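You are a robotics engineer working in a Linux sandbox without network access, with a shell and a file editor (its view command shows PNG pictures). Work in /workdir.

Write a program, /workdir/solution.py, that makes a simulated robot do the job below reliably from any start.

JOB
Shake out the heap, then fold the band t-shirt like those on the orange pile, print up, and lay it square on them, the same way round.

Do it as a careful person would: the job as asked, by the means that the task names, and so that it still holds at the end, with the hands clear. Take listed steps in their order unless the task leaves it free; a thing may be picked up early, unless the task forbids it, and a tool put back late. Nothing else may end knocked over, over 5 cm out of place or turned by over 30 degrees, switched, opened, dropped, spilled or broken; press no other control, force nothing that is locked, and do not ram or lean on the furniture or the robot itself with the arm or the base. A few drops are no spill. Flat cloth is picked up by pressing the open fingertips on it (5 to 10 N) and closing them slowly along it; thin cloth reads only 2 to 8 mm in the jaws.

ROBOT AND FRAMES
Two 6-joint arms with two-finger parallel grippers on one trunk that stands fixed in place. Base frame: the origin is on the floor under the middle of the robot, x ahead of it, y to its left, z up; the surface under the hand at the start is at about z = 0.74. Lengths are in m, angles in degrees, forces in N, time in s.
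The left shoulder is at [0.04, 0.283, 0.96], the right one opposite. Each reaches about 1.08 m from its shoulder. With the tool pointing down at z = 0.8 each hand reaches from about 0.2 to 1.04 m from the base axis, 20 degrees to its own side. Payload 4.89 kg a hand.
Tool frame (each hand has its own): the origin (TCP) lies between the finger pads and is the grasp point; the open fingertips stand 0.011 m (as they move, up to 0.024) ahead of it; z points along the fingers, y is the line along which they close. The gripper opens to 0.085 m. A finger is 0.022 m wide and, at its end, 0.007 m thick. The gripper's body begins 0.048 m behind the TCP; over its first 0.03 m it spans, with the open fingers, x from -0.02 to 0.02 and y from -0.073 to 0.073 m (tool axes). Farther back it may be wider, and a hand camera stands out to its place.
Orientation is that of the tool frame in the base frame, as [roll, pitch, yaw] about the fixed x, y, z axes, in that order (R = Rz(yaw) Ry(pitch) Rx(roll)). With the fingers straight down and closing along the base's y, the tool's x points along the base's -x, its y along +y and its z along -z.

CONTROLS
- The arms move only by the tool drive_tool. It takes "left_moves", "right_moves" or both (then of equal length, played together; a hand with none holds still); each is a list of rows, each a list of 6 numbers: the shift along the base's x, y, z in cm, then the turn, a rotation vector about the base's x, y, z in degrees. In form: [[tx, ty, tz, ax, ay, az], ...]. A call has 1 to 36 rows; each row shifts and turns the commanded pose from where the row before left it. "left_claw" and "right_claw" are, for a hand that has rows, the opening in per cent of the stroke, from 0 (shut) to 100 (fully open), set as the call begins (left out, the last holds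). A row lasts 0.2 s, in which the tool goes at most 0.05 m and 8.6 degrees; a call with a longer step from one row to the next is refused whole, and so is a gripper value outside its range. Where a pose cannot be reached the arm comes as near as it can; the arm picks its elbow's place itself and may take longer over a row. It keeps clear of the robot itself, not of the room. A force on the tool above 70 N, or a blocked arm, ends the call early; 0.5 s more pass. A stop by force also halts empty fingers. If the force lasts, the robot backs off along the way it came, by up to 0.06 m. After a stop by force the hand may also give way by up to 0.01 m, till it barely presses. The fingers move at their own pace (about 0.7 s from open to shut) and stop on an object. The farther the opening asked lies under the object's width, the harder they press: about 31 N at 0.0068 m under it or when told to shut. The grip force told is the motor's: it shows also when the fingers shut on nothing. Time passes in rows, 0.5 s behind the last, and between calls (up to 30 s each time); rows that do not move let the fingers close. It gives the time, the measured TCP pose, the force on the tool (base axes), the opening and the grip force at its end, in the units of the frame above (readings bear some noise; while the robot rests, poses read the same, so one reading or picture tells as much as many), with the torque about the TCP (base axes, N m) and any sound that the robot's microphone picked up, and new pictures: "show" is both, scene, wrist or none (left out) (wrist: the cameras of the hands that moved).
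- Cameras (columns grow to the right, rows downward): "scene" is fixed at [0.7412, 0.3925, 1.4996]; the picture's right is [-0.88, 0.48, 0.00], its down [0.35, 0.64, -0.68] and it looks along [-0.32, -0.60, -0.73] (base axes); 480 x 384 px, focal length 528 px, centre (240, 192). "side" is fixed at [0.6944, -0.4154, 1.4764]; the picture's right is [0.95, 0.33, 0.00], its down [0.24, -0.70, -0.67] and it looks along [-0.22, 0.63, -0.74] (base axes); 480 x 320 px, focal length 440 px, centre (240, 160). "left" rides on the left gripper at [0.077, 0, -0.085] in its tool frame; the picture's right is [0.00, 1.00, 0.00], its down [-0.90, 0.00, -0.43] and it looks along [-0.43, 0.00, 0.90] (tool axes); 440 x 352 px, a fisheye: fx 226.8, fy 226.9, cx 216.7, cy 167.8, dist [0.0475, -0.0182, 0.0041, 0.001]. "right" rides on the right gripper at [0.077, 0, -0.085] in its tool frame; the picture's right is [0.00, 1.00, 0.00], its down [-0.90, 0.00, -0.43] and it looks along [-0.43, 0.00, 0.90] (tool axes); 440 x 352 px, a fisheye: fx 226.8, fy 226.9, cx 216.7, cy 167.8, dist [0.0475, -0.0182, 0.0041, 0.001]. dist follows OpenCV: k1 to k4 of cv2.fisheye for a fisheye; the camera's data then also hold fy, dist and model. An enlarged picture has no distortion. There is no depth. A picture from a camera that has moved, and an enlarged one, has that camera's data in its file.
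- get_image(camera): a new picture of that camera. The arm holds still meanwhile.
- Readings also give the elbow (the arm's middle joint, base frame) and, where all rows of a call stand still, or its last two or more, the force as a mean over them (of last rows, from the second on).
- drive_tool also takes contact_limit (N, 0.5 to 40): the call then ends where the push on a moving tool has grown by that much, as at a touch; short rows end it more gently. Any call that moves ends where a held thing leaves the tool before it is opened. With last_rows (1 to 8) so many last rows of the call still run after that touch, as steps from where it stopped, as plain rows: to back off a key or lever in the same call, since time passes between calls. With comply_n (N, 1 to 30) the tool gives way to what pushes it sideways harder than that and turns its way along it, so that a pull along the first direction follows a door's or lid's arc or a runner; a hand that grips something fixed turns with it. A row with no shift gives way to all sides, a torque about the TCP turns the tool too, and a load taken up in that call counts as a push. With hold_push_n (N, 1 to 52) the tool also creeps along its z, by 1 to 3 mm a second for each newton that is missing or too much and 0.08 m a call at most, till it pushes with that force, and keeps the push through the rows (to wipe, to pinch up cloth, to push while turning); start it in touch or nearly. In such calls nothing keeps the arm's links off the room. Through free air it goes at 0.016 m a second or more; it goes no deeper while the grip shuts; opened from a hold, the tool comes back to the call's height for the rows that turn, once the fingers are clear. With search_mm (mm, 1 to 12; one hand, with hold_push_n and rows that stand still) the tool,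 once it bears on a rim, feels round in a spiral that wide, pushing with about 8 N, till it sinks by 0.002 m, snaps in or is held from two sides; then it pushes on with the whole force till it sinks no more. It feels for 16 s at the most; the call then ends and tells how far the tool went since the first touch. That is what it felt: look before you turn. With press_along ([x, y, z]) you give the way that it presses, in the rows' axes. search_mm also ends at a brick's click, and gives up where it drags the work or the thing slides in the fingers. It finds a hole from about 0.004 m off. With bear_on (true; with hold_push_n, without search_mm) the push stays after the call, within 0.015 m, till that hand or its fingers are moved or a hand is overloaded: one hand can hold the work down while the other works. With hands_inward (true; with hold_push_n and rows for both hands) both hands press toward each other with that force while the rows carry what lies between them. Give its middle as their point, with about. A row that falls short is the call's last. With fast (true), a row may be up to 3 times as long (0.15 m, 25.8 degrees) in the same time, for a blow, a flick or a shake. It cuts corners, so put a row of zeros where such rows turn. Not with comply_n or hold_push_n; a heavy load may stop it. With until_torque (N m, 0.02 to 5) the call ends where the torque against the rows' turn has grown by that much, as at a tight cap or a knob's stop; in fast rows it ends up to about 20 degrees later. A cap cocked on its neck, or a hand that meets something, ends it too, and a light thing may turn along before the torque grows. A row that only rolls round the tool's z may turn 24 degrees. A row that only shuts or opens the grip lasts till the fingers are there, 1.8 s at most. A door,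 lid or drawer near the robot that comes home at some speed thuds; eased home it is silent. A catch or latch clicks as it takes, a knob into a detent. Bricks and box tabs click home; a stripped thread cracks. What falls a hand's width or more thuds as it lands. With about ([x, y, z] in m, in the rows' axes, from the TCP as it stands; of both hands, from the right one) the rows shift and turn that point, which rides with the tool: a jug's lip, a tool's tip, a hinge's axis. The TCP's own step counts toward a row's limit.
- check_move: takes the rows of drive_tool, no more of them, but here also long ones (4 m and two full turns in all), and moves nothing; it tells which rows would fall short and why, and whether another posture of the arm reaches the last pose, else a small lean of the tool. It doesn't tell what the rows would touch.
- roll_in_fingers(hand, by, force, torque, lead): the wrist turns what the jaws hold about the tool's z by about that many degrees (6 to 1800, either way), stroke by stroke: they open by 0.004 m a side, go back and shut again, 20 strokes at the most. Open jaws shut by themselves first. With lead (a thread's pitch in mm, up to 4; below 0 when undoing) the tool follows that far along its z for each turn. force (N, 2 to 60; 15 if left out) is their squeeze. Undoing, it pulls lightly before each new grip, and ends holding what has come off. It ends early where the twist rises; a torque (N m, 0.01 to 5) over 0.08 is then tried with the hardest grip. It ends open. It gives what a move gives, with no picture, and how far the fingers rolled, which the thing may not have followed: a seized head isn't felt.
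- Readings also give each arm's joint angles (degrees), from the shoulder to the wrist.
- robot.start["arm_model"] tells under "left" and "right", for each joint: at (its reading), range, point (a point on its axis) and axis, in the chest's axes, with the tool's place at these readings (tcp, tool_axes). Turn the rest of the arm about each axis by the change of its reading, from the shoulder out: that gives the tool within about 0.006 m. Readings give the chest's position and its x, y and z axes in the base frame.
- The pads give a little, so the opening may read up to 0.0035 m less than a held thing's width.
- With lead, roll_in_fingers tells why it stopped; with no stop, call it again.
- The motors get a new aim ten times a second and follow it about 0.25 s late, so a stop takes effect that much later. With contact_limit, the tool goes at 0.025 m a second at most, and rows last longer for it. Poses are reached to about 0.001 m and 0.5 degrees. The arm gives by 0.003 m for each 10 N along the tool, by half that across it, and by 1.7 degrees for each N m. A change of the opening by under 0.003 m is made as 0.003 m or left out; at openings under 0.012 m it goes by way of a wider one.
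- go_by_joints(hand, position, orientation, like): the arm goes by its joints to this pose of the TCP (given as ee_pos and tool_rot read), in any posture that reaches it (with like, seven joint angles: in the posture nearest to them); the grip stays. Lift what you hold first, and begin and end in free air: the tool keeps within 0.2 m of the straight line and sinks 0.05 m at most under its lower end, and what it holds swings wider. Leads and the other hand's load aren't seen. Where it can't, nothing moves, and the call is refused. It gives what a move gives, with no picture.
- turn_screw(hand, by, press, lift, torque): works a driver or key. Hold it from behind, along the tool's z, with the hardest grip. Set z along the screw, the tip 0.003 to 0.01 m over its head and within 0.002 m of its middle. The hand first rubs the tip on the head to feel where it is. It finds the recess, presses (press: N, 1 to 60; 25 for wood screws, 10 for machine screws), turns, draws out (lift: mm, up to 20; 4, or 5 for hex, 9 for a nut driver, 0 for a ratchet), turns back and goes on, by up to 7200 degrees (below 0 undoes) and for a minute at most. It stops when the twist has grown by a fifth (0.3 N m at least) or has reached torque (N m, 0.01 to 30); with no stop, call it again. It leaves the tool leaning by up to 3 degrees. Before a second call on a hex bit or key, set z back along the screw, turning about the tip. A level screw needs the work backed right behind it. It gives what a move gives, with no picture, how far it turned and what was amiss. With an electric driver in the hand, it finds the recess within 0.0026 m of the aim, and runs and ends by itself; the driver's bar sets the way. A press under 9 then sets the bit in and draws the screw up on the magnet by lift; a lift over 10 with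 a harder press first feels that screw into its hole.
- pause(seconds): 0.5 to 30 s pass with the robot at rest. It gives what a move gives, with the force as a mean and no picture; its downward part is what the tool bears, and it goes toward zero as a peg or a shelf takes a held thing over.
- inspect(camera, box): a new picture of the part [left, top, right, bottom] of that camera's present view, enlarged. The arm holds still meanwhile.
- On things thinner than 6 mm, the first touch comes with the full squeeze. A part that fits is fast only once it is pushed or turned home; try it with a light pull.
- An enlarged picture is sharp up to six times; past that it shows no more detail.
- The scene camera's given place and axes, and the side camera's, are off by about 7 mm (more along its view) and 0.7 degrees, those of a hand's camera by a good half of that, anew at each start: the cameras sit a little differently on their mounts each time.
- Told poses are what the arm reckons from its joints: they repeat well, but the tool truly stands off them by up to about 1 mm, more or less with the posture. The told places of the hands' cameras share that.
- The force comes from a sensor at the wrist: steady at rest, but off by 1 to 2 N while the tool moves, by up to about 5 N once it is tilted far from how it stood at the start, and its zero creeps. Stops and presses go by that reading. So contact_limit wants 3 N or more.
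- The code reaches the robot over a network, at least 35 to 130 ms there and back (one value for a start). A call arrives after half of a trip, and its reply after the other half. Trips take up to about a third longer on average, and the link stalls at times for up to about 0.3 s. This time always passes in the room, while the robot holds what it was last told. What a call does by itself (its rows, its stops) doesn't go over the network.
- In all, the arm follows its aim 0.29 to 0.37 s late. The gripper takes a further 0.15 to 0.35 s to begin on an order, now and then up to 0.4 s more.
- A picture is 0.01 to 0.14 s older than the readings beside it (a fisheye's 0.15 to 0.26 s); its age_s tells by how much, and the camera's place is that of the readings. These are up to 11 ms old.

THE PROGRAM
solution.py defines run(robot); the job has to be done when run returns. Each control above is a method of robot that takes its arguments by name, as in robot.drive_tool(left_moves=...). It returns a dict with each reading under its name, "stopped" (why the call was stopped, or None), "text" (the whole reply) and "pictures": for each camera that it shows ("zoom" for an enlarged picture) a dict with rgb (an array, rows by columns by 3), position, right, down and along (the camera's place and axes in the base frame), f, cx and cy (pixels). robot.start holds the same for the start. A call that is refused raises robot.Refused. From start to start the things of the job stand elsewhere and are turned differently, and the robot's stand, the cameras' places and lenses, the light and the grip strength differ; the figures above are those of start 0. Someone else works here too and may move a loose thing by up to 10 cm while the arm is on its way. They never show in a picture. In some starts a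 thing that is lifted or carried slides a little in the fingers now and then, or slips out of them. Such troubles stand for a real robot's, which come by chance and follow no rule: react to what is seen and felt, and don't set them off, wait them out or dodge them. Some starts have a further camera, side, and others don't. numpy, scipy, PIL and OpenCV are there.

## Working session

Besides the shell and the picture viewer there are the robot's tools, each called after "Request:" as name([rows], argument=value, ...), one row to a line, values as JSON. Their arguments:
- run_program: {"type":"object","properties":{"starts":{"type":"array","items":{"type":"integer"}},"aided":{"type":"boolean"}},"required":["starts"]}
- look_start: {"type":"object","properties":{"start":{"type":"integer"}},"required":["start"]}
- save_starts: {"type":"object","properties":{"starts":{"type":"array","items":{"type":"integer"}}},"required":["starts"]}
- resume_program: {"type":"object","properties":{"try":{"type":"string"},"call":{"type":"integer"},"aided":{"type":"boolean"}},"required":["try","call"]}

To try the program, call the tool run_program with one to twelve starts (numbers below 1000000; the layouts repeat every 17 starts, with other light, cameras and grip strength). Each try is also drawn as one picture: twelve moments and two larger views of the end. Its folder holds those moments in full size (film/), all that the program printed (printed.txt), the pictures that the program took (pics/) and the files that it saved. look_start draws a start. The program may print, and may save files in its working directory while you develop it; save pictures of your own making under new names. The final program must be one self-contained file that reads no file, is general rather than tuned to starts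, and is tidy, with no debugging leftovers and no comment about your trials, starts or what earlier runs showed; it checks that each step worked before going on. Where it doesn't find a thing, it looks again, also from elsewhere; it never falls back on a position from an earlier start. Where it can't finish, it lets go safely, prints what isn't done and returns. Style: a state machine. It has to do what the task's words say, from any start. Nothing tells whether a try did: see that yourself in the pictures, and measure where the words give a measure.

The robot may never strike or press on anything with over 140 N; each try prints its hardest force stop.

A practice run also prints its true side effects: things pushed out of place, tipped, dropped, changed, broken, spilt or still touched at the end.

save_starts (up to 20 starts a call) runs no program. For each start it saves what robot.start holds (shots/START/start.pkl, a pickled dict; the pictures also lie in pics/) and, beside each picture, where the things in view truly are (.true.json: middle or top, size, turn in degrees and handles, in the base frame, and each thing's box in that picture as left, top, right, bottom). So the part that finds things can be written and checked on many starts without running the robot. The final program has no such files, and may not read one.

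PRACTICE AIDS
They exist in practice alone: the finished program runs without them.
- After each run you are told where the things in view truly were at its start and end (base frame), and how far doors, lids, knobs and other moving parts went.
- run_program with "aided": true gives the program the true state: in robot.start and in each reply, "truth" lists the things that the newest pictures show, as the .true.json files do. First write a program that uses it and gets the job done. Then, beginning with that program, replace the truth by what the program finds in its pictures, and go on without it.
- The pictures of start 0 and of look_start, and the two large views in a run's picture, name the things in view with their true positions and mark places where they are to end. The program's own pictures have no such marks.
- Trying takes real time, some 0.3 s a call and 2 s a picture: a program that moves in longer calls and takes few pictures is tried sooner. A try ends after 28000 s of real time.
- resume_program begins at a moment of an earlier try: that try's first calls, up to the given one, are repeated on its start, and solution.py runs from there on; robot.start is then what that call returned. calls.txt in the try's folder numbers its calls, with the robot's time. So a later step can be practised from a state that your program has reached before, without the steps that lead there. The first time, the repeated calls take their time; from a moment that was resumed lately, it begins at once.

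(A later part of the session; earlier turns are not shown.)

```bash
cd /workdir; cat src/a_geo.py; cat src/b_see.py
```

```text
"""Shake out the t-shirt, fold it like those on the pile and lay it on them."""
import contextlib
import math

import cv2
import numpy as np
from scipy.spatial.transform import Rotation

HANDS = ('left', 'right')
TABLE_Z = 0.74
PILE_Z = 0.779


class Trouble(Exception):
    """A step did not work."""


class Moved(Trouble):
    """The cloth no longer lies where it was seen."""


# ---------------------------------------------------------------- plane geometry

def unit(v):
    v = np.asarray(v, float)
    return v / (np.linalg.norm(v) + 1e-12)


def heading(v):
    return math.degrees(math.atan2(v[1], v[0]))


def toward(angle):
    return np.array([math.cos(math.radians(angle)), math.sin(math.radians(angle))])


def wrap(angle):
    return (angle + 180) % 360 - 180


def left_of(v):
    return np.array([-v[1], v[0]])


def extreme(points, direction):
    return points[np.argmax(points @ np.asarray(direction, float))]


class Frame:
    """Axes in the table's plane: the first along `angle`, the second to its left."""

    def __init__(self, origin, angle):
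        self.place(origin, angle)

    def place(self, origin, angle):
        self.origin = np.asarray(origin, float)
        self.angle = angle
        self.ahead = toward(angle)
        self.left = left_of(self.ahead)

    def at(self, ahead, left):
        return self.origin + ahead * self.ahead + left * self.left

    def world(self, points):
        return self.origin + np.asarray(points) @ np.array([self.ahead, self.left])

    def local(self, points):
        return (np.asarray(points) - self.origin) @ np.array([self.ahead, self.left]).T

    def pose(self, ahead, left, z, yaw=0., tilt=0.):
        return np.r_[self.at(ahead, left), z, self.angle + yaw, tilt]


class Box(Frame):
    """The smallest rectangle round some points, with its first axis nearest to `direction`."""

    def __init__(self, points, direction):
        centre, _, angle = cv2.minAreaRect(np.float32(points * 1000))
        angle = max((angle + 90 * k for k in range(4)), key=lambda a: toward(a) @ direction)
        super().__init__(np.array(centre) / 1000, wrap(angle))
        self.length, self.width = np.ptp(self.local(points), axis=0)
        self.fill = cv2.contourArea(np.float32(points)) / (self.length * self.width)

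    def corners(self, margin=0.):
        half = np.array([self.length, self.width]) / 2 + margin
        return self.world(half * [[1, 1], [1, -1], [-1, -1], [-1, 1]])


# ---------------------------------------------------------------- seeing

CELL = 0.003

# Half of the flat shirt's outline, from the middle of the neck: (toward the collar, sideways).
NECK = [(-0.020, 0.), (-0.016, 0.045), (0., 0.080)]
SHOULDER, CUFF_TOP, CUFF_LOW = (-0.060, 0.214), (-0.163, 0.384), (-0.280, 0.310)
ARMPIT, HEM = (-0.273, 0.260), (-0.685, 0.250)
SLEEVE = [NECK[2], SHOULDER, CUFF_TOP, CUFF_LOW, ARMPIT]
COLLAR = [(a, -b) for a, b in NECK[:0:-1]] + NECK[:2]
UPPER_SIDE = COLLAR + SLEEVE
WHOLE_SIDE = UPPER_SIDE + [(-0.36, 0.250), HEM, (HEM[0], 0.)]


def project(pic, points):
    """Pixel columns and rows of base-frame points, and whether the picture shows them."""
    d = points - np.asarray(pic['position'])
    x, y, z = (d @ np.asarray(pic[axis]) for axis in ('right', 'down', 'along'))
    r = np.hypot(x, y) + 1e-9
    t = np.arctan2(r, z)
    if pic.get('model') == 'fisheye':
        k = pic['dist']
        scale = t * (1 + t * t * np.polyval(k[::-1], t * t)) / r
    else:
        scale = 1 / np.maximum(z, 1e-3)
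    col = pic['cx'] + pic['f'] * scale * x
    row = pic['cy'] + pic.get('fy', pic['f']) * scale * y
    rows, cols = np.shape(pic['rgb'])[:2]
    return col, row, (t < 1.05) & (col > 0) & (row > 0) & (col < cols - 1) & (row < rows - 1)


class View:
    """A picture redrawn from straight above, on the plane at height z."""

    def __init__(self, pic, centre, half=0.55, z=TABLE_Z + 0.005):
        self.corner = np.asarray(centre[:2], float) - half
        steps = np.arange(0, 2 * half, CELL)
        x, y = np.meshgrid(self.corner[0] + steps, self.corner[1] + steps)
        self.grid = np.dstack([x, y])
        col, row, shown = project(pic, np.dstack([x, y, np.full_like(x, z)]))
        rgb = cv2.remap(np.float32(pic['rgb']), np.float32(col), np.float32(row), cv2.INTER_LINEAR)
        logs = np.log(cv2.GaussianBlur(rgb, (0, 0), 0.8) + 6)
        self.red = logs[..., 0] - logs[..., 2]
        self.green = logs[..., 1] - logs[..., 2]
        self.light = logs.mean(axis=2)
        self.shown = shown
        self.clear = shown & (row < 1.13 * pic['cy'])  # a hand's fingers hide the rows below
        orange = np.uint8(shown & (self.red > 0.62) & (self.green > 0.25))
        self.orange = cv2.morphologyEx(orange, cv2.MORPH_OPEN, np.ones((3, 3)))

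    def cells(self, points):
        return np.int32(np.round((np.asarray(points) - self.corner) / CELL))

    def sample(self, image, points):
        cell = np.clip(self.cells(points), 0, len(image) - 1)
        return image[cell[..., 1], cell[..., 0]]

    def filled(self, outline):
        return cv2.fillPoly(np.zeros_like(self.orange), [self.cells(outline)], 1)

    def outlines(self, without=None):
        """Outlines of the orange things, the largest first, leaving out a polygon."""
        mask = self.orange if without is None else self.orange & (1 - self.filled(without))
        found = cv2.findContours(mask, cv2.RETR_EXTERNAL, cv2.CHAIN_APPROX_NONE)[0]
        found = sorted(found, key=cv2.contourArea, reverse=True)
        return [c[:, 0] * CELL + self.corner for c in found if cv2.contourArea(c) * CELL ** 2 > 0.012]

    def label(self, outline):
        """The points of the print's white label within an outline."""
        inside = cv2.erode(self.filled(outline), np.ones((5, 5))) > 0
        cloth = inside & (self.orange > 0)
        if not cloth.any():
            return np.zeros((0, 2))
        white = inside & (self.red < 0.45) & (self.light > np.median(self.light[cloth]) + 0.15)
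        return self.grid[cv2.morphologyEx(np.uint8(white), cv2.MORPH_OPEN, np.ones((3, 3))) > 0]

    def depth(self, outline):
        """Each cell's distance from an outline, positive inside."""
        mask = self.filled(outline)
        inner, outer = (cv2.distanceTransform(m, cv2.DIST_L2, 5) for m in (mask, 1 - mask))
        return (inner - outer) * CELL


def centroid(outline):
    m = cv2.moments(np.float32(outline * 1000))
    return np.array([m['m10'], m['m01']]) / m['m00'] / 1000


def edge(points, axis, place, sign, spread=0.006):
    """How far an outline reaches across `axis`, to the side `sign`, at a place along it."""
    near = points[abs(points[:, axis] - place) < spread, 1 - axis]
    if not len(near):
        raise Trouble('the shirt is not shaped as expected')
    return sign * np.max(sign * near)


def edge_line(points, places, sign):
    """A straight line through one long side of an outline."""
    return np.poly1d(np.polyfit(places, [edge(points, 0, place, sign) for place in places], 1))


def straightened(outline, direction):
    """The rectangle round a folded shirt, set on the line midway between its long sides."""
    box = Box(outline, direction)
    shape = box.local(outline)
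    places = np.linspace(0.05 - box.length / 2, box.length / 2 - 0.075, 14)
    middle = (edge_line(shape, places, 1) + edge_line(shape, places, -1)) / 2
    box.place(box.at(0, middle(0)), box.angle + math.degrees(middle[1]))
    return box


def changed(before, now, point):
    """The share of the area round a point in which two views disagree about the cloth."""
    near = now.clear & (np.linalg.norm(now.grid - point, axis=2) < 0.06)
    slack = np.ones((9, 9))
    was_cloth = before.sample(cv2.erode(before.orange, slack), now.grid) > 0
    was_bare = before.sample(cv2.dilate(before.orange, slack), now.grid) == 0
    wrong = np.where(now.orange > 0, was_bare, was_cloth)
    return wrong[near].mean() if near.any() else 0.


def fit_shape(view, outline, shape):
    """Lay a part of the flat shirt's edge on an outline. Gives the neck's frame and the misfit."""
    corners = np.array(shape)
    probes, wanted = [], []
    for a, b in zip(corners, corners[1:]):
        inward = left_of(unit(b - a))
        for point in np.linspace(a, b, max(2, int(np.linalg.norm(b - a) / 0.025) + 1), endpoint=False):
            probes += [point + 0.008 * inward, point - 0.008 * inward]
            wanted += [0.008, -0.008]
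    probes = np.array(probes)
    middle = probes.mean(axis=0)
    depth = view.depth(outline)
    centre, angle = centroid(outline), 0.
    for reach, step, swing, turn in ((0.3, 0.02, 180, 8), (0.024, 0.006, 8, 2), (0.006, 0.002, 2, 0.5)):
        shifts = np.arange(-reach, reach + 1e-6, step)
        places = centre + np.dstack(np.meshgrid(shifts, shifts)).reshape(-1, 1, 2)
        tries = []
        for a in angle + np.arange(-swing, swing + 1e-6, turn):
            found = view.sample(depth, places + Frame((0, 0), a).world(probes - middle))
            cost = np.minimum(abs(found - wanted), 0.03).mean(axis=1)
            tries.append((cost.min(), a, cost.argmin()))
        misfit, angle, best = min(tries)
        centre = places[best, 0]
    return Frame(centre - Frame((0, 0), angle).world(middle), wrap(angle)), misfit


def find_pile(view, near, without=None):
    """The rectangle of the folded shirts nearest to a place, pointing to their collar."""
    boxes = []
    for outline in view.outlines(without):
        label = view.label(outline)
        if len(label) * CELL ** 2 > 0.002:
            boxes.append(Box(outline, centroid(outline) - label.mean(axis=0)))
    boxes = [box for box in boxes if 0.3 < box.length < 0.42 and 0.23 < box.width < 0.33 and box.fill > 0.8]
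    return min(boxes, key=lambda box: np.linalg.norm(box.origin - near), default=None)


def find_table(view, heap, pile):
    """The frame of the work place: on the table's front edge, pointing to the back."""
    cloth = view.filled(heap) | view.orange
    grown = cv2.dilate(cloth, np.ones((9, 9))) > 0
    ring = (cv2.dilate(view.filled(heap), np.ones((31, 31))) > 0) & ~grown & view.shown
    red, green, light = (channel - np.median(channel[ring]) for channel in (view.red, view.green, view.light))
    top = view.shown & (cv2.GaussianBlur(red, (0, 0), 1.5) < 0.09) & (abs(green) < 0.2) & (light > -0.55)
    top = cv2.morphologyEx(np.uint8(top | grown), cv2.MORPH_CLOSE, np.ones((3, 3)))
    top = cv2.morphologyEx(top, cv2.MORPH_OPEN, np.ones((15, 15)))
    parts = cv2.connectedComponents(top)[1]
    middle = centroid(heap)
    top = np.uint8(parts == view.sample(parts, middle))
    rim = (top > cv2.erode(top, np.ones((3, 3)))) & (cv2.erode(np.uint8(view.shown), np.ones((7, 7))) > 0)
    rim = view.grid[rim]

    def straightness(angle):
        local = Frame(middle, angle).local(rim)
        return sum((np.histogram(c, np.arange(-1, 1, 0.008))[0] ** 2).sum() for c in local.T)

    angle = max(np.arange(0, 90, 0.5), key=straightness)
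    axes = max((Frame(middle, angle + 90 * k) for k in range(4)), key=lambda f: f.left @ (pile.origin - middle))

    def room(starts, direction):
        steps = np.arange(0, 0.6, CELL)[:, None]
        return np.median([np.argmin(view.sample(top, s + steps * direction)) for s in starts]) * CELL

    end = -room([axes.at(a, 0) for a in np.linspace(-0.12, 0.06, 7)], -axes.left)
    front = -room([axes.at(0, end + b) for b in np.linspace(0.05, 0.25, 7)], -axes.ahead)
    if end > -0.1 or front > -0.1:
        return None
    return Frame(axes.at(front, end + 0.4), wrap(axes.angle))
```

```bash
cd /workdir; cat src/c_arm.py
```

```text
# ---------------------------------------------------------------- arms
# A pose is [x, y, z, yaw, tilt] of the shut fingertips. At yaw 0 the fingers close along the base's y;
# tilt tips them forward. Near the ends of its reach a hand also leans away from or toward its arm's base.

UP = np.array([0., 0., 1.])
RAISE = np.array([0., 0., 1., 0., 0.])
STILL = [0.] * 6
TIP = 0.0232
SIDE = {'left': 1, 'right': -1}
BASE = {hand: np.array([0.06, 0.42 * side, 0.96]) for hand, side in SIDE.items()}
LONGEST, NEAREST = 0.798, 0.31
PINCH_CLAW = 55
SQUEEZE = 15


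def turning(axis, degrees):
    return cv2.Rodrigues(np.asarray(axis, float) * math.radians(degrees))[0]


def tool_axes(hand, pose, lean=0.):
    out = unit(pose[:2] - BASE[hand][:2])
    return (turning([out[1], -out[0], 0], lean) @ turning(UP, pose[3]) @ turning([0, -1, 0], pose[4])
            @ np.diag([-1., 1., -1.]))


def tool_point(pose, axes):
    return pose[:3] - TIP * axes[:, 2] + UP * (0.011 * abs(axes[2, 0]) + 0.025 * abs(axes[2, 1]))


def joints(hand, pose, axes):
    """The end of the forearm and the wrist, from the arm's base, and the axis of shoulder and elbow."""
    wrist = tool_point(pose, axes) - 0.242 * axes[:, 2] - BASE[hand]
    plane = heading(wrist) + SIDE[hand] * math.degrees(math.asin(min(1., 0.134 / math.hypot(*wrist[:2]))))
    normal = SIDE[hand] * np.r_[toward(plane - 90), 0]
    return wrist - 0.134 * normal - 0.1 * SIDE[hand] * unit(np.cross(normal, axes[:, 2])), wrist, normal


def extension(hand, pose, lean=0.):
    """How far the arm has to stretch, and how far its wrist is from the axis of its base."""
    forearm_end, wrist, _ = joints(hand, pose, tool_axes(hand, pose, lean))
    return np.linalg.norm(forearm_end), math.hypot(*wrist[:2])


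def arm_body(hand, pose):
    """Balls (x, y, z, radius) that cover an arm."""
    axes = tool_axes(hand, pose, lean_for(hand, pose))
    tool = tool_point(pose, axes) - BASE[hand]
    forearm_end, wrist, normal = joints(hand, pose, axes)
    along, stretch = unit(forearm_end), min(np.linalg.norm(forearm_end), 0.816)
    foot = (0.425 ** 2 - 0.392 ** 2 + stretch ** 2) / (2 * stretch)
    elbow = foot * along + math.sqrt(0.425 ** 2 - foot ** 2) * unit(UP - along[2] * along)
    links = [(0.138 * normal, elbow + 0.138 * normal, 0.06), (elbow, forearm_end, 0.055),
             (forearm_end - 0.04 * normal, forearm_end + 0.134 * normal, 0.045),
             (1.5 * (forearm_end + 0.134 * normal) - 0.5 * wrist, wrist, 0.045),
             (wrist - 0.05 * axes[:, 2], tool - 0.08 * axes[:, 2], 0.048),
             (tool + axes @ [0.09, 0, -0.11], tool + axes @ [-0.04, 0, -0.13], 0.03),
             (tool - 0.06 * axes[:, 2], tool, 0.025), (-0.16 * UP, 0 * UP, 0.075)]
    return np.vstack([np.linspace(np.r_[a + BASE[hand], r], np.r_[b + BASE[hand], r], 9) for a, b, r in links])


def clearance(poses):
    """The room between the two arms."""
    left, right = (arm_body(hand, poses[hand]) for hand in HANDS)
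    return np.min(np.linalg.norm(left[:, None, :3] - right[:, :3], axis=2) - left[:, None, 3] - right[:, 3])


def distance(hand, point):
    return np.linalg.norm(point[..., :2] - BASE[hand][:2], axis=-1)


def lean_for(hand, pose):
    """The least lean with which a pose lies within the arm's reach."""
    stretch, radius = extension(hand, pose)
    if radius < NEAREST:
        return next((a for a in range(-2, -50, -2) if extension(hand, pose, a)[1] >= NEAREST), -50)
    best = (stretch, 0)
    for lean in range(3, 112, 3):
        if best[0] < LONGEST:
            break
        best = min(best, (extension(hand, pose, lean)[0], lean))
    return best[1]


def pinch_pose(hand, point, yaw, tilt=0., z=TABLE_Z):
    """A pose within reach, near the asked one, in which both fingertips meet the table together."""
    off = wrap(yaw - heading(point - BASE[hand][:2]))
    forward = 1 if abs(off) < 90 else -1
    spare = abs(off) if forward > 0 else 180 - abs(off)
    choices = []
    for swing in range(0, 91, 10):
        for extra in range(-35, 36, 5):
            pose = np.r_[point, z, yaw - np.sign(off) * forward * min(swing, spare), tilt + extra]
            stretch, radius = extension(hand, pose)
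            if stretch < LONGEST and radius >= NEAREST and abs(pose[4]) <= 36:
                choices.append((swing + abs(extra), pose))
        if choices and min(cost for cost, _ in choices) <= swing + 10:
            break
    if not choices:
        raise Trouble('the cloth is out of reach')
    return min(choices, key=lambda choice: choice[0])[1]


def look_pose(hand, point, z, yaw):
    """A pose at height z whose camera has the point in the middle of its clear view."""
    pose = np.r_[point, z, yaw, 0.]
    for _ in range(8):
        axes = tool_axes(hand, pose, lean_for(hand, pose))
        camera = tool_point(pose, axes) + axes @ [0.077, 0, -0.085]
        ray = axes @ [-0.165, 0, 0.986]
        seen = camera + ray * (TABLE_Z - camera[2]) / min(ray[2], -0.5)
        pose[:2] += 0.4 * (point - seen[:2])
    return pose


class Arms:
    """Moves the hands along paths of poses and keeps track of what they hold."""

    def __init__(self, robot):
        self.robot = robot
        self.last = robot.start
        self.holding = set()
        self.point, self.axes, self.pose, self.lean = {}, {}, {}, {}
        for hand in HANDS:
            self.pose[hand] = np.zeros(5)
            self.read(hand)
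            self.pose[hand][3] = heading(self.axes[hand][:, 1]) - 90
            self.lean[hand] = 0

    def read(self, hand):
        self.point[hand] = np.array(self.last[hand + '_ee_pos'], float)
        self.axes[hand] = Rotation.from_euler('xyz', self.last[hand + '_tool_rot'], degrees=True).as_matrix()
        self.pose[hand][:3] += self.point[hand] - tool_point(self.pose[hand], self.axes[hand])

    def rows(self, paths, speed):
        """Rows that lead the hands through their poses together. A pose may leave out its last numbers."""
        scale = 3 if speed > 0.245 else 1
        rows = {hand: [] for hand in paths}
        for index in range(max(map(len, paths.values()))):
            goals, leans, count = {}, {}, 1
            for hand, path in paths.items():
                goal = self.pose[hand].copy()
                if index < len(path):
                    goal[:len(path[index])] = path[index]
                goals[hand], leans[hand] = goal, lean_for(hand, goal)
                change = np.r_[goal - self.pose[hand], leans[hand] - self.lean[hand]]
                count = max(count, math.ceil(np.linalg.norm(change[:3]) / (0.2 * speed) - 1e-6),
                            math.ceil(np.linalg.norm(change[3:]) / (8.2 * scale)))
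            for share in np.arange(1, count + 1) / count:
                steps = {}
                for hand in paths:
                    pose = self.pose[hand] + share * (goals[hand] - self.pose[hand])
                    lean = self.lean[hand] + share * (leans[hand] - self.lean[hand])
                    needed = lean_for(hand, pose)
                    if needed:
                        lean = max(lean, needed) if needed > 0 else min(lean, needed)
                    axes = tool_axes(hand, pose, lean)
                    point = tool_point(pose, axes)
                    turn = Rotation.from_matrix(axes @ self.axes[hand].T).as_rotvec(degrees=True)
                    steps[hand] = np.r_[100 * (point - self.point[hand]), turn]
                    self.point[hand], self.axes[hand] = point, axes
                size = max(max(np.linalg.norm(s[:3]) / 4.99, np.linalg.norm(s[3:]) / 8.55) for s in steps.values())
                parts = max(1, math.ceil(size / scale))
                for hand in paths:
                    rows[hand] += [np.round(steps[hand] / parts, 4).tolist()] * parts
            self.pose.update(goals)
            self.lean.update(leans)
        return rows

    def drive(self, rows, claw=None, **options):
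        if claw is not None:
            options.update({hand + '_claw': claw for hand in rows if hand not in self.holding})
        try:
            self.last = self.robot.drive_tool(**{hand + '_moves': rows[hand] for hand in rows}, **options)
        except self.robot.Refused as refusal:
            raise Trouble('the controller refused a move') from refusal
        return self.last

    def take_stock(self):
        """Read anew where the hands are and which of them still hold the cloth."""
        self.claws(HANDS, None)
        for hand in HANDS:
            self.read(hand)
        self.holding = set(filter(self.gripped, self.holding))

    def move(self, speed=0.24, rest=0, claw=None, look=False, press=False, contact_limit=None, **paths):
        """Go along the paths; `claw` is for the empty hands. Gives the moved hands' pictures if asked."""
        rows = {hand: moves + [STILL] * rest for hand, moves in self.rows(paths, speed).items()}
        goals = {hand: [self.pose[hand].copy()] for hand in paths}
        options = {'contact_limit': contact_limit} if contact_limit else {'fast': speed > 0.245}
        count = max(map(len, rows.values()))
        for first in range(0, count, 36):
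            show = 'wrist' if look and first + 36 >= count else 'none'
            reply = self.drive({hand: rows[hand][first:first + 36] for hand in rows}, claw, show=show, **options)
            if reply['stopped']:
                break
        miss = max(np.linalg.norm(self.point[hand] - reply[hand + '_ee_pos']) for hand in paths)
        if reply['stopped'] or miss > (0.02 if press else 0.003):
            for hand in paths:
                self.read(hand)
        self.check_hold()
        if contact_limit or not (reply['stopped'] or miss > 0.02):
            return reply.get('pictures')
        if speed > 0.245 and not self.holding & set(paths):
            return self.move(0.2, 1, claw, look, **goals)
        raise Trouble('a move ended early')

    def squeeze_and_carry(self, middle, shift, turn):
        """Press both hands on what lies between them, and shift it and turn it about its middle."""
        count = math.ceil(max(np.linalg.norm(shift) / 0.02, abs(turn) / 5, 1))
        rows = [STILL] * 6 + [np.r_[100 * shift / count, 0, 0, 0, turn / count].tolist()] * count + [STILL]
        self.drive({hand: rows for hand in HANDS}, hold_push_n=SQUEEZE, hands_inward=True,
                   about=np.r_[middle - self.point['right'][:2], 0].tolist())
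        for hand in HANDS:
            self.pose[hand][3] += turn
            self.read(hand)

    def gripped(self, hand):
        return self.last[hand + '_opening'] >= 0.0006

    def check_hold(self):
        lost = {hand for hand in self.holding if not self.gripped(hand)}
        self.holding -= lost
        if lost:
            raise Trouble('the cloth is not in the fingers')

    def claws(self, hands, claw):
        self.drive({hand: [STILL] for hand in hands}, claw)

    def release(self, *hands, claw=PINCH_CLAW):
        self.holding -= set(hands)
        self.claws(hands, claw)

    def pinch(self, poses, view, middle):
        """Pinch up the cloth at the poses, provided that it still lies as in the view.

        A weak grip is renewed, and a hand that comes up empty tries again a little nearer to the cloth's middle.
        """
        pictures = self.move(0.55, claw=PINCH_CLAW, look=True,
                             **{hand: [pose + 0.07 * RAISE] for hand, pose in poses.items()})
        if min(changed(view, View(pictures[hand], pose, 0.07), pose[:2]) for hand, pose in poses.items()) > 0.25:
            raise Moved('the cloth was moved')
        for hand in poses:
            self.read(hand)
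        empty = dict(poses)
        for _ in range(3):
            self.move(press=True, **{hand: [pose + h * RAISE for h in (0.02, 0.005, 0)] for hand, pose in empty.items()})
            self.claws(empty, 0)
            weak = [hand for hand in empty if self.gripped(hand) and self.last[hand + '_finger_force'] < 8]
            if weak:
                self.move(press=True, **{hand: [empty[hand] + 0.003 * RAISE] for hand in weak})
                self.claws(weak, 17)
                self.claws(weak, 0)
            self.holding |= {hand for hand in empty if self.gripped(hand)}
            empty = {hand: pose for hand, pose in empty.items() if hand not in self.holding}
            if not empty:
                return
            self.move(rest=2, claw=PINCH_CLAW, **{hand: [pose + 0.03 * RAISE] for hand, pose in empty.items()})
            empty = {hand: pose + np.r_[0.008 * unit(middle - pose[:2]), -0.001, 0, 0] for hand, pose in empty.items()}
        raise Trouble('the cloth could not be pinched up')

    def span(self):
        return np.linalg.norm(self.pose['left'][:3] - self.pose['right'][:3])
```

```bash
cd /workdir; sed -n 1,330p src/d_job.py
```

```text
# ---------------------------------------------------------------- the job

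MOST_ROUNDS, MOST_TROUBLES = 6, 8
WIDTH, LENGTH = 0.27, 0.355  # of a folded shirt
LABEL_PLACE = np.array([-0.036, 0.])  # from the middle of a folded shirt
TOLERANCE = 0.025
TIP_INSET = 0.045
SHOULDER_GRIP = 0.150
FAR_FOLD = 0.41
NEAR_HEM = np.array([0.03, -0.33])
SLEEVE_ALLOWANCE = 0.012
COLLAR_GRIP = {'left': (0.022, 0.02, 0.724), 'right': (0.024, 0.014, 0.72)}  # inset, bite, the collar's way in the fold
ROLL = 0.13
CLAMP_REACH = 0.88
END_TILT = 22
CLAMP_TILT = 7
DRAG_Z = 0.825
FOLD_GOAL = -0.17  # from the middle of the pile
LET_HEIGHT = 0.024
GLIDE_Z = TABLE_Z - 0.007  # open fingers are 0.012 shorter than shut ones
TABLE_FRONT = -0.25
PARK = np.array([0.45, -0.62, 1.12, 0., 0.])


def arc(start, end, rise, z_start, z_end):
    """Points of a flattened half circle from one place on the table to another."""
    radius = np.linalg.norm(end - start) / 2
    angles = np.radians([30, 60, 90, 120, 150, 168, 180])
    shares = (1 - np.cos(angles)) / 2
    return [np.r_[start + s * (end - start), z_start + s * (z_end - z_start) + rise * radius * math.sin(a)]
            for s, a in zip(shares, angles)]


def aside(point, way, z):
    """A pose of the right hand, drawn back from a point and tilted, which keeps it clear of the left arm."""
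    out = unit(point[:2] - BASE['right'][:2])
    return np.r_[point[:2] - way * out, z, heading(out) - 10, 30]


def swung(hand, pose):
    """A place above a pose, with the arm swung away from the other one."""
    out = pose[:2] - BASE[hand][:2]
    radius = np.clip(np.linalg.norm(out), 0.45, 0.78)
    return np.r_[BASE[hand][:2] + radius * toward(heading(out) + 30 * SIDE[hand]), max(pose[2], 1.)]


def shortening(height):
    """How much nearer the ends of the cloth come along the table when one of them is dragged at a height."""
    return 1.05 * height ** 1.55


class Job:
    """Each state is a method that does one step and gives the next state."""

    def __init__(self, robot):
        self.arms = Arms(robot)
        self.table = self.work = self.pile = self.pack = None
        self.picture = self.view = self.outline = self.shirt = self.grip = None
        self.trail = []  # the moves of the pile that are still to be undone
        self.covered = False  # whether the shirt has been drawn on to the pile
        self.rounds = 0

    # -- looking

    def see_shirt(self, picture, near, z=TABLE_Z + 0.005):
        self.picture, self.view = picture, View(picture, near, z=z)
        outlines = self.view.outlines(without=self.pile.corners(0.025))
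        if not outlines:
            raise Trouble('the shirt is not in sight')
        self.outline = max(outlines, key=lambda o: cv2.pointPolygonTest(np.float32(o), tuple(map(float, near)), True))
        self.shirt = centroid(self.outline)

    def see_pack(self, picture):
        self.see_shirt(picture, self.shirt, TABLE_Z + 0.018)
        self.pack = straightened(self.outline, -self.work.left)
        dbg('pack', round(self.pack.angle, 1), round(self.pack.length, 3), round(self.pack.width, 3), round(self.pack.fill, 3), (self.pack.local(self.view.label(self.outline)).mean(0) + (self.pack.length / 2, 0)).round(3))

    def pile_view(self, picture):
        return View(picture, self.pile.origin, 0.4, PILE_Z + (0.018 if self.covered else -0.004))

    def see_pile(self, picture):
        found = find_pile(self.pile_view(picture), self.pile.origin, self.pack and self.pack.corners(0.015))
        dbg('pile', self.pile.origin.round(3), round(self.pile.angle, 1), found and (found.origin.round(3), round(found.angle, 1), round(found.length, 3), round(found.width, 3)))
        self.pile = found or self.pile

    def print_shows(self):
        return len(self.view.label(self.outline)) * CELL ** 2 > 0.0006

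    def aim_at_tip(self, tip, inset):
        inward = unit(self.shirt - tip)
        self.grip = tip + inset * inward, heading(inward)

    def aim_at_shoulder(self, neck):
        reach = edge(neck.local(self.outline), 1, SHOULDER_GRIP, 1)
        self.grip = neck.at(reach - 0.016, SHOULDER_GRIP), wrap(neck.angle + 170)

    def hem_corner(self, neck):
        """Where to pinch the near hem corner, clear of the table's edge."""
        point = neck.world(extreme(neck.local(self.outline), (-1, 1)) + (0.02, -0.016))
        return point - neck.left * max(0., 0.032 - self.table.local(point)[0])

    def rise_to(self, hand, goal):
        pose = self.arms.pose[hand]
        return [np.r_[pose[:2], max(pose[2], 0.9)], goal]

    def look(self, point, height):
        """Look at the shirt with the right hand and at the pile with the left one."""
        pictures = self.arms.move(0.55, rest=1, claw=100, look=True,
                                  left=self.rise_to('left', look_pose('left', self.pile.origin, 1.17, self.work.angle)),
                                  right=self.rise_to('right', look_pose('right', point, height, self.work.angle)))
        self.see_pile(pictures['left'])
        self.see_shirt(pictures['right'], point)

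    def look_at_pile(self, point=None):
        """Put the right hand away, and give the left one's picture from above the pile or another point."""
        arms, pose = self.arms, self.arms.pose['right']
        if np.linalg.norm(pose[:3] - PARK[:3]) > 0.05:
            arms.move(0.6, right=[np.r_[pose[:2] + 0.2 * unit(PARK[:2] - pose[:2]), max(pose[2], 0.95)], PARK])
        yaw = self.pile.angle + 90 if self.pile.ahead @ self.work.left < -0.6 else self.work.angle
        goal = look_pose('left', self.pile.origin if point is None else point, 1.2, yaw)
        return arms.move(0.55, rest=1, claw=100, look=True, left=self.rise_to('left', goal))['left']

    def misplacement(self, picture):
        """By how much the shirt on the pile stands over its edges or its print is out of place, in metres."""
        pile, view = self.pile, self.pile_view(picture)
        outline = min(view.outlines(), key=lambda o: np.linalg.norm(centroid(o) - pile.origin), default=None)
        label = [] if outline is None else view.label(outline)
        if len(label) * CELL ** 2 < 0.005:
            return math.inf
        over = np.max(abs(pile.local(outline)) - (LENGTH / 2, WIDTH / 2), axis=0)
        shift = abs(pile.local(label.mean(axis=0)) - LABEL_PLACE)
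        dbg('laid', 'over', over.round(3), 'label', (pile.local(label.mean(axis=0)) - LABEL_PLACE).round(3), round(wrap(Box(label, pile.ahead).angle - pile.angle), 1), zoom='left')
        return max(*over, *shift)

    # -- handling the cloth

    def tauten(self, frame, most):
        """Part the hands till the cloth pulls. Gives their places across the frame for a light tension."""
        arms = self.arms
        more = (most - arms.span()) / 2
        if more > 0:
            arms.move(contact_limit=3.5,
                      **{hand: [arms.pose[hand][:2] + SIDE[hand] * more * frame.left] for hand in HANDS})
        return [frame.local(arms.pose[hand][:2])[1] - 0.007 * SIDE[hand] for hand in HANDS]

    def pinch_end(self, points, angle, skew):
        """Pinch the corners of the cloth's end that faces `angle`, the left hand reaching past the right one."""
        poses = {'left': pinch_pose('left', points['left'], angle - 90, 0, TABLE_Z + 0.001),
                 'right': pinch_pose('right', points['right'], angle - 90 + skew, 30, TABLE_Z + 0.001)}
        self.arms.move(0.45, claw=PINCH_CLAW, left=[poses['left'] + 0.2 * RAISE],
                       right=[aside(poses['right'], 0.17, 0.88)])
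        self.arms.pinch(poses, self.view, self.shirt)
        return poses

    def withdraw(self, direction):
        """Loosen the fingers and stroke outward over the edge that they held, which flattens the pinched tuck."""
        arms = self.arms
        arms.release(*HANDS, claw=30)
        stroke = [np.r_[along * direction, rise] for along, rise in ((0.024, 0), (0.045, 0.004), (0.05, 0.025))]
        arms.move(0.12, **{hand: [arms.pose[hand][:3] + step for step in stroke] for hand in HANDS})
        arms.move(0.5, left=[arms.pose['left'] + 0.1 * RAISE], right=[aside(arms.pose['right'], 0.2, 0.87)[:3]])

    def put_down(self, hand):
        """Lift the cloth that a hand holds, and lower it in a heap on to the work place."""
        arms, place = self.arms, self.work.at(0.17, -0.1)
        arms.move(0.4, rest=2, **{hand: [np.r_[arms.pose[hand][:2], max(arms.pose[hand][2], 1.1)],
                                         np.r_[place, 1.3], np.r_[place, 0.84]]})
        arms.release(hand)
        self.covered = False

    # -- moving the pile

    def push_pile(self, goal, angle):
        """Slide the pile to a place with the open left hand, whose fingertips keep it turned to `angle`."""
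        arms, pile = self.arms, self.pile
        way = unit(goal - pile.origin)
        quarter = round(wrap(heading(way) - pile.angle) / 90)
        normal = toward(pile.angle + 90 * quarter)
        behind = ((WIDTH if quarter % 2 else LENGTH) / 2 + 0.011) / (way @ normal) * way
        yaw, tilt = angle + 90 * quarter, CLAMP_TILT
        if normal @ (pile.origin - BASE['left'][:2]) < 0:
            yaw, tilt = yaw + 180, -tilt
        slip = 0.25 * left_of(normal) * (left_of(normal) @ (goal - pile.origin))
        start, end = pile.origin - behind - 0.045 * normal, goal - behind + slip
        arms.move(0.55, claw=100, left=[np.r_[start, 0.9, wrap(yaw), tilt]])
        arms.move(left=[np.r_[start, 0.76], np.r_[start + 0.01 * normal, GLIDE_Z]])
        arms.move(0.1, left=[np.r_[point, GLIDE_Z] for point in (
            pile.origin - behind, end - 0.008 * way, end, end, end - 0.025 * normal)])
        pile.place(goal, angle)
        arms.move(0.5, left=[np.r_[end - 0.05 * normal, 0.92]])

    def beside(self, pile, gap, height=0.):
        """The poses of the open hands next to the long sides of a pile."""
        across = WIDTH / 2 + 0.011 + gap
        return {hand: pile.pose(0, across * SIDE[hand], GLIDE_Z + height, 90, -CLAMP_TILT * SIDE[hand])
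                for hand in HANDS}

    def ways_in(self):
        """For each hand, a path from afar to the side of the pile. The right one passes low under the left arm."""
        high, near, low = (self.beside(self.pile, *place) for place in ((0.04, 0.09), (0.04, 0.02), (0.03, 0)))
        return {'left': [np.r_[swung('left', high['left']), high['left'][3:]], high['left'], low['left']],
                'right': [aside(near['right'], 0.2, 0.88), aside(near['right'], 0.08, 0.81), near['right'], low['right']]}

    def swing_pile(self, goal, angle):
        """Slide and turn the pile on the table between both hands."""
        arms, pile = self.arms, self.pile
        ways = self.ways_in()
        arms.move(0.5, claw=100, **{hand: way[:1] for hand, way in ways.items()})
        for hand in HANDS[::-1]:
            arms.move(**{hand: ways[hand][1:]})
        arms.move(0.1, **{hand: [pose] for hand, pose in self.beside(pile, 0.008).items()})
        turn = wrap(angle - pile.angle)
        arms.squeeze_and_carry(pile.origin, goal - pile.origin, turn)
        pile.place(goal, pile.angle + turn)
        for hand, way in self.ways_in().items():
            arms.move(**{hand: way[::-1]})

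    def move_pile(self, means, goal, angle):
        self.trail.append((means, self.pile.origin, self.pile.angle))
        means(goal, angle)

    def return_pile(self):
        """Take the pile back along the way that it came, and put it right where it stood."""
        if not self.trail:
            return
        _, home, angle = self.trail[0]
        while self.trail:
            self.see_pile(self.look_at_pile())
            means, goal, turned = self.trail[-1]
            means(goal, turned)
            self.trail.pop()
        for tries_left in (2, 1, 0):
            self.picture = self.look_at_pile()
            self.see_pile(self.picture)
            if np.linalg.norm(self.pile.origin - home) < (0.03 if tries_left else 0.04):
                return
            if tries_left:
                self.push_pile(home, angle)
        raise Trouble('the pile is not back in its place')

    # -- states

    def survey(self):
        """Find the heap, the pile and the table."""
        for left, right in (((0.55, 0.5), (0.66, -0.15)), ((0.75, 0.25), (0.55, -0.5)), ((0.45, 0.75), (0.75, 0.1))):
            places = {'left': np.array(left), 'right': np.array(right)}
            pictures = self.arms.move(0.55, rest=1, claw=100, look=True,
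                                      **{hand: [look_pose(hand, places[hand], 1.3, 0)] for hand in HANDS})
            for hand, place in places.items():
                self.pile = self.pile or find_pile(View(pictures[hand], place, 0.7, PILE_Z - 0.004), place)
            if self.pile is None:
                continue
            with contextlib.suppress(Trouble):
                self.see_shirt(pictures['right'], places['right'])
                self.work = Frame(self.shirt, self.pile.angle)
                self.look(self.shirt, 1.3)
                self.table = table = find_table(self.view, self.outline, self.pile)
            if self.table:
                # The shirt is folded a little askew, the more so the farther off the table stands.
                self.work = Frame((0, 0), table.angle + np.clip(60 * (table.origin @ table.ahead) - 29, 4, 10))
                self.work.origin = table.world(NEAR_HEM) - self.work.world(NEAR_HEM)
                return self.choose_tip
        print('Not done: the heap, the pile or the table was not found.')
        return None

    def assess(self):
        """Look at the shirt, and go on with the step that it is ready for."""
        self.pack = None
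        self.look(self.shirt, 1.33)
        slack = 1 if self.rounds < MOST_ROUNDS else 2
        print_up = self.print_shows()
        box = Box(self.outline, -self.work.left if print_up else self.work.left)
        dbg('assess', round(box.angle, 1), round(box.length, 3), round(box.width, 3), round(box.fill, 3), print_up, zoom='right')
        if abs(box.width - WIDTH) > 0.07 or box.fill < 0.75:
            neck, misfit = fit_shape(self.view, self.outline, WHOLE_SIDE)
            dbg('flat', round(misfit, 4), neck.angle, self.work.local(neck.origin).round(3))
            if misfit > 0.0125 or neck.ahead @ self.work.left < 0.9 or REJECT('flat'):
                return self.choose_tip
            return self.take_hem if print_up or REJECT('flip') else self.fold_side
        if print_up:
            self.see_pack(self.picture)
            pack, label = self.pack, self.view.label(self.outline)
            errors = [(pack.length - 0.348) / 0.036, (pack.width - 0.28) / 0.028, (1 - pack.fill) / 0.14,
                      pack.local(label).mean(axis=0)[1] / 0.022 if len(label) else math.inf]
        else:
            errors = [(box.length - 0.675) / 0.045, (box.width - 0.273) / 0.028, (1 - box.fill) / 0.13]
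        if np.abs(errors).max() > slack or REJECT('pack' if print_up else 'strip'):
            return self.choose_tip
        return self.fetch_pile if print_up else self.fold_length

    def choose_tip(self):
        """Choose to lift the shirt where it sticks out most."""
        reached = self.outline[distance('left', self.outline) < 1.02]
        if not len(reached):
            raise Trouble('the shirt is out of reach')
        self.aim_at_tip(reached[np.argmax(np.linalg.norm(reached - self.shirt, axis=1))], TIP_INSET)
        return self.lift

    def lift(self):
        """Lift the shirt by one point, shake it out, and lay down its lowest end as a tail."""
        if self.rounds >= MOST_ROUNDS:
            return self.give_up
        arms, table = self.arms, self.table
        point, yaw = self.grip
        azimuth = heading(point - BASE['left'][:2])
        arms.move(0.6, right=[PARK])
        arms.pinch({'left': pinch_pose('left', point, azimuth + wrap(2 * (yaw - azimuth)) / 2)}, self.view, self.shirt)
        self.rounds += 1
        self.pack = None
        backs = np.arange(0, 0.2, 0.01)
        along = table.local((0, 0))[1] - 0.06
        along -= next((b for b in backs if distance('right', table.at(0.27, along + 0.2 - b)) < 0.98), 0)
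        ahead = 0.14 - next((b for b in backs if distance('left', table.at(0.14 - b, along)) < 0.84), 0)
        top, swing = table.pose(ahead, along, 1.55, -45), table.pose(ahead, along + 0.18, 1.55, -45)
        arms.move(0.45, left=[np.r_[point, 1.0], top])
        arms.move(0.5, rest=4, left=[swing, top] * 2)
        for lower in (0, 0.25):
            pictures = arms.move(0.4, look=True, claw=100, left=[
                table.pose(0.18, along + 0.12, 1.47 - lower, -55), table.pose(0.31, along + 0.6, 1.15 - lower, -90)
            ], right=[[0.5, -0.5, 1.15], table.pose(0.15, along + 0.02, 1.12, 90, -10)])
            with contextlib.suppress(Trouble):
                self.see_shirt(pictures['right'], table.at(0.2, along + 0.25))
                if np.max((arms.pose['left'][:2] - self.outline) @ table.left) > 0.25:
                    return self.take_tail
            arms.move(0.5, left=[table.pose(0.31, along + 0.5, 1.35, -90)], right=[PARK])
            arms.move(0.4, rest=3, left=[table.pose(0.18, along + 0.05, 1.35, -55)])
        raise Trouble('the shirt did not fall open')

    def take_tail(self):
        """Take the tail's tip, spread the shirt between the hands and lay it down."""
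```

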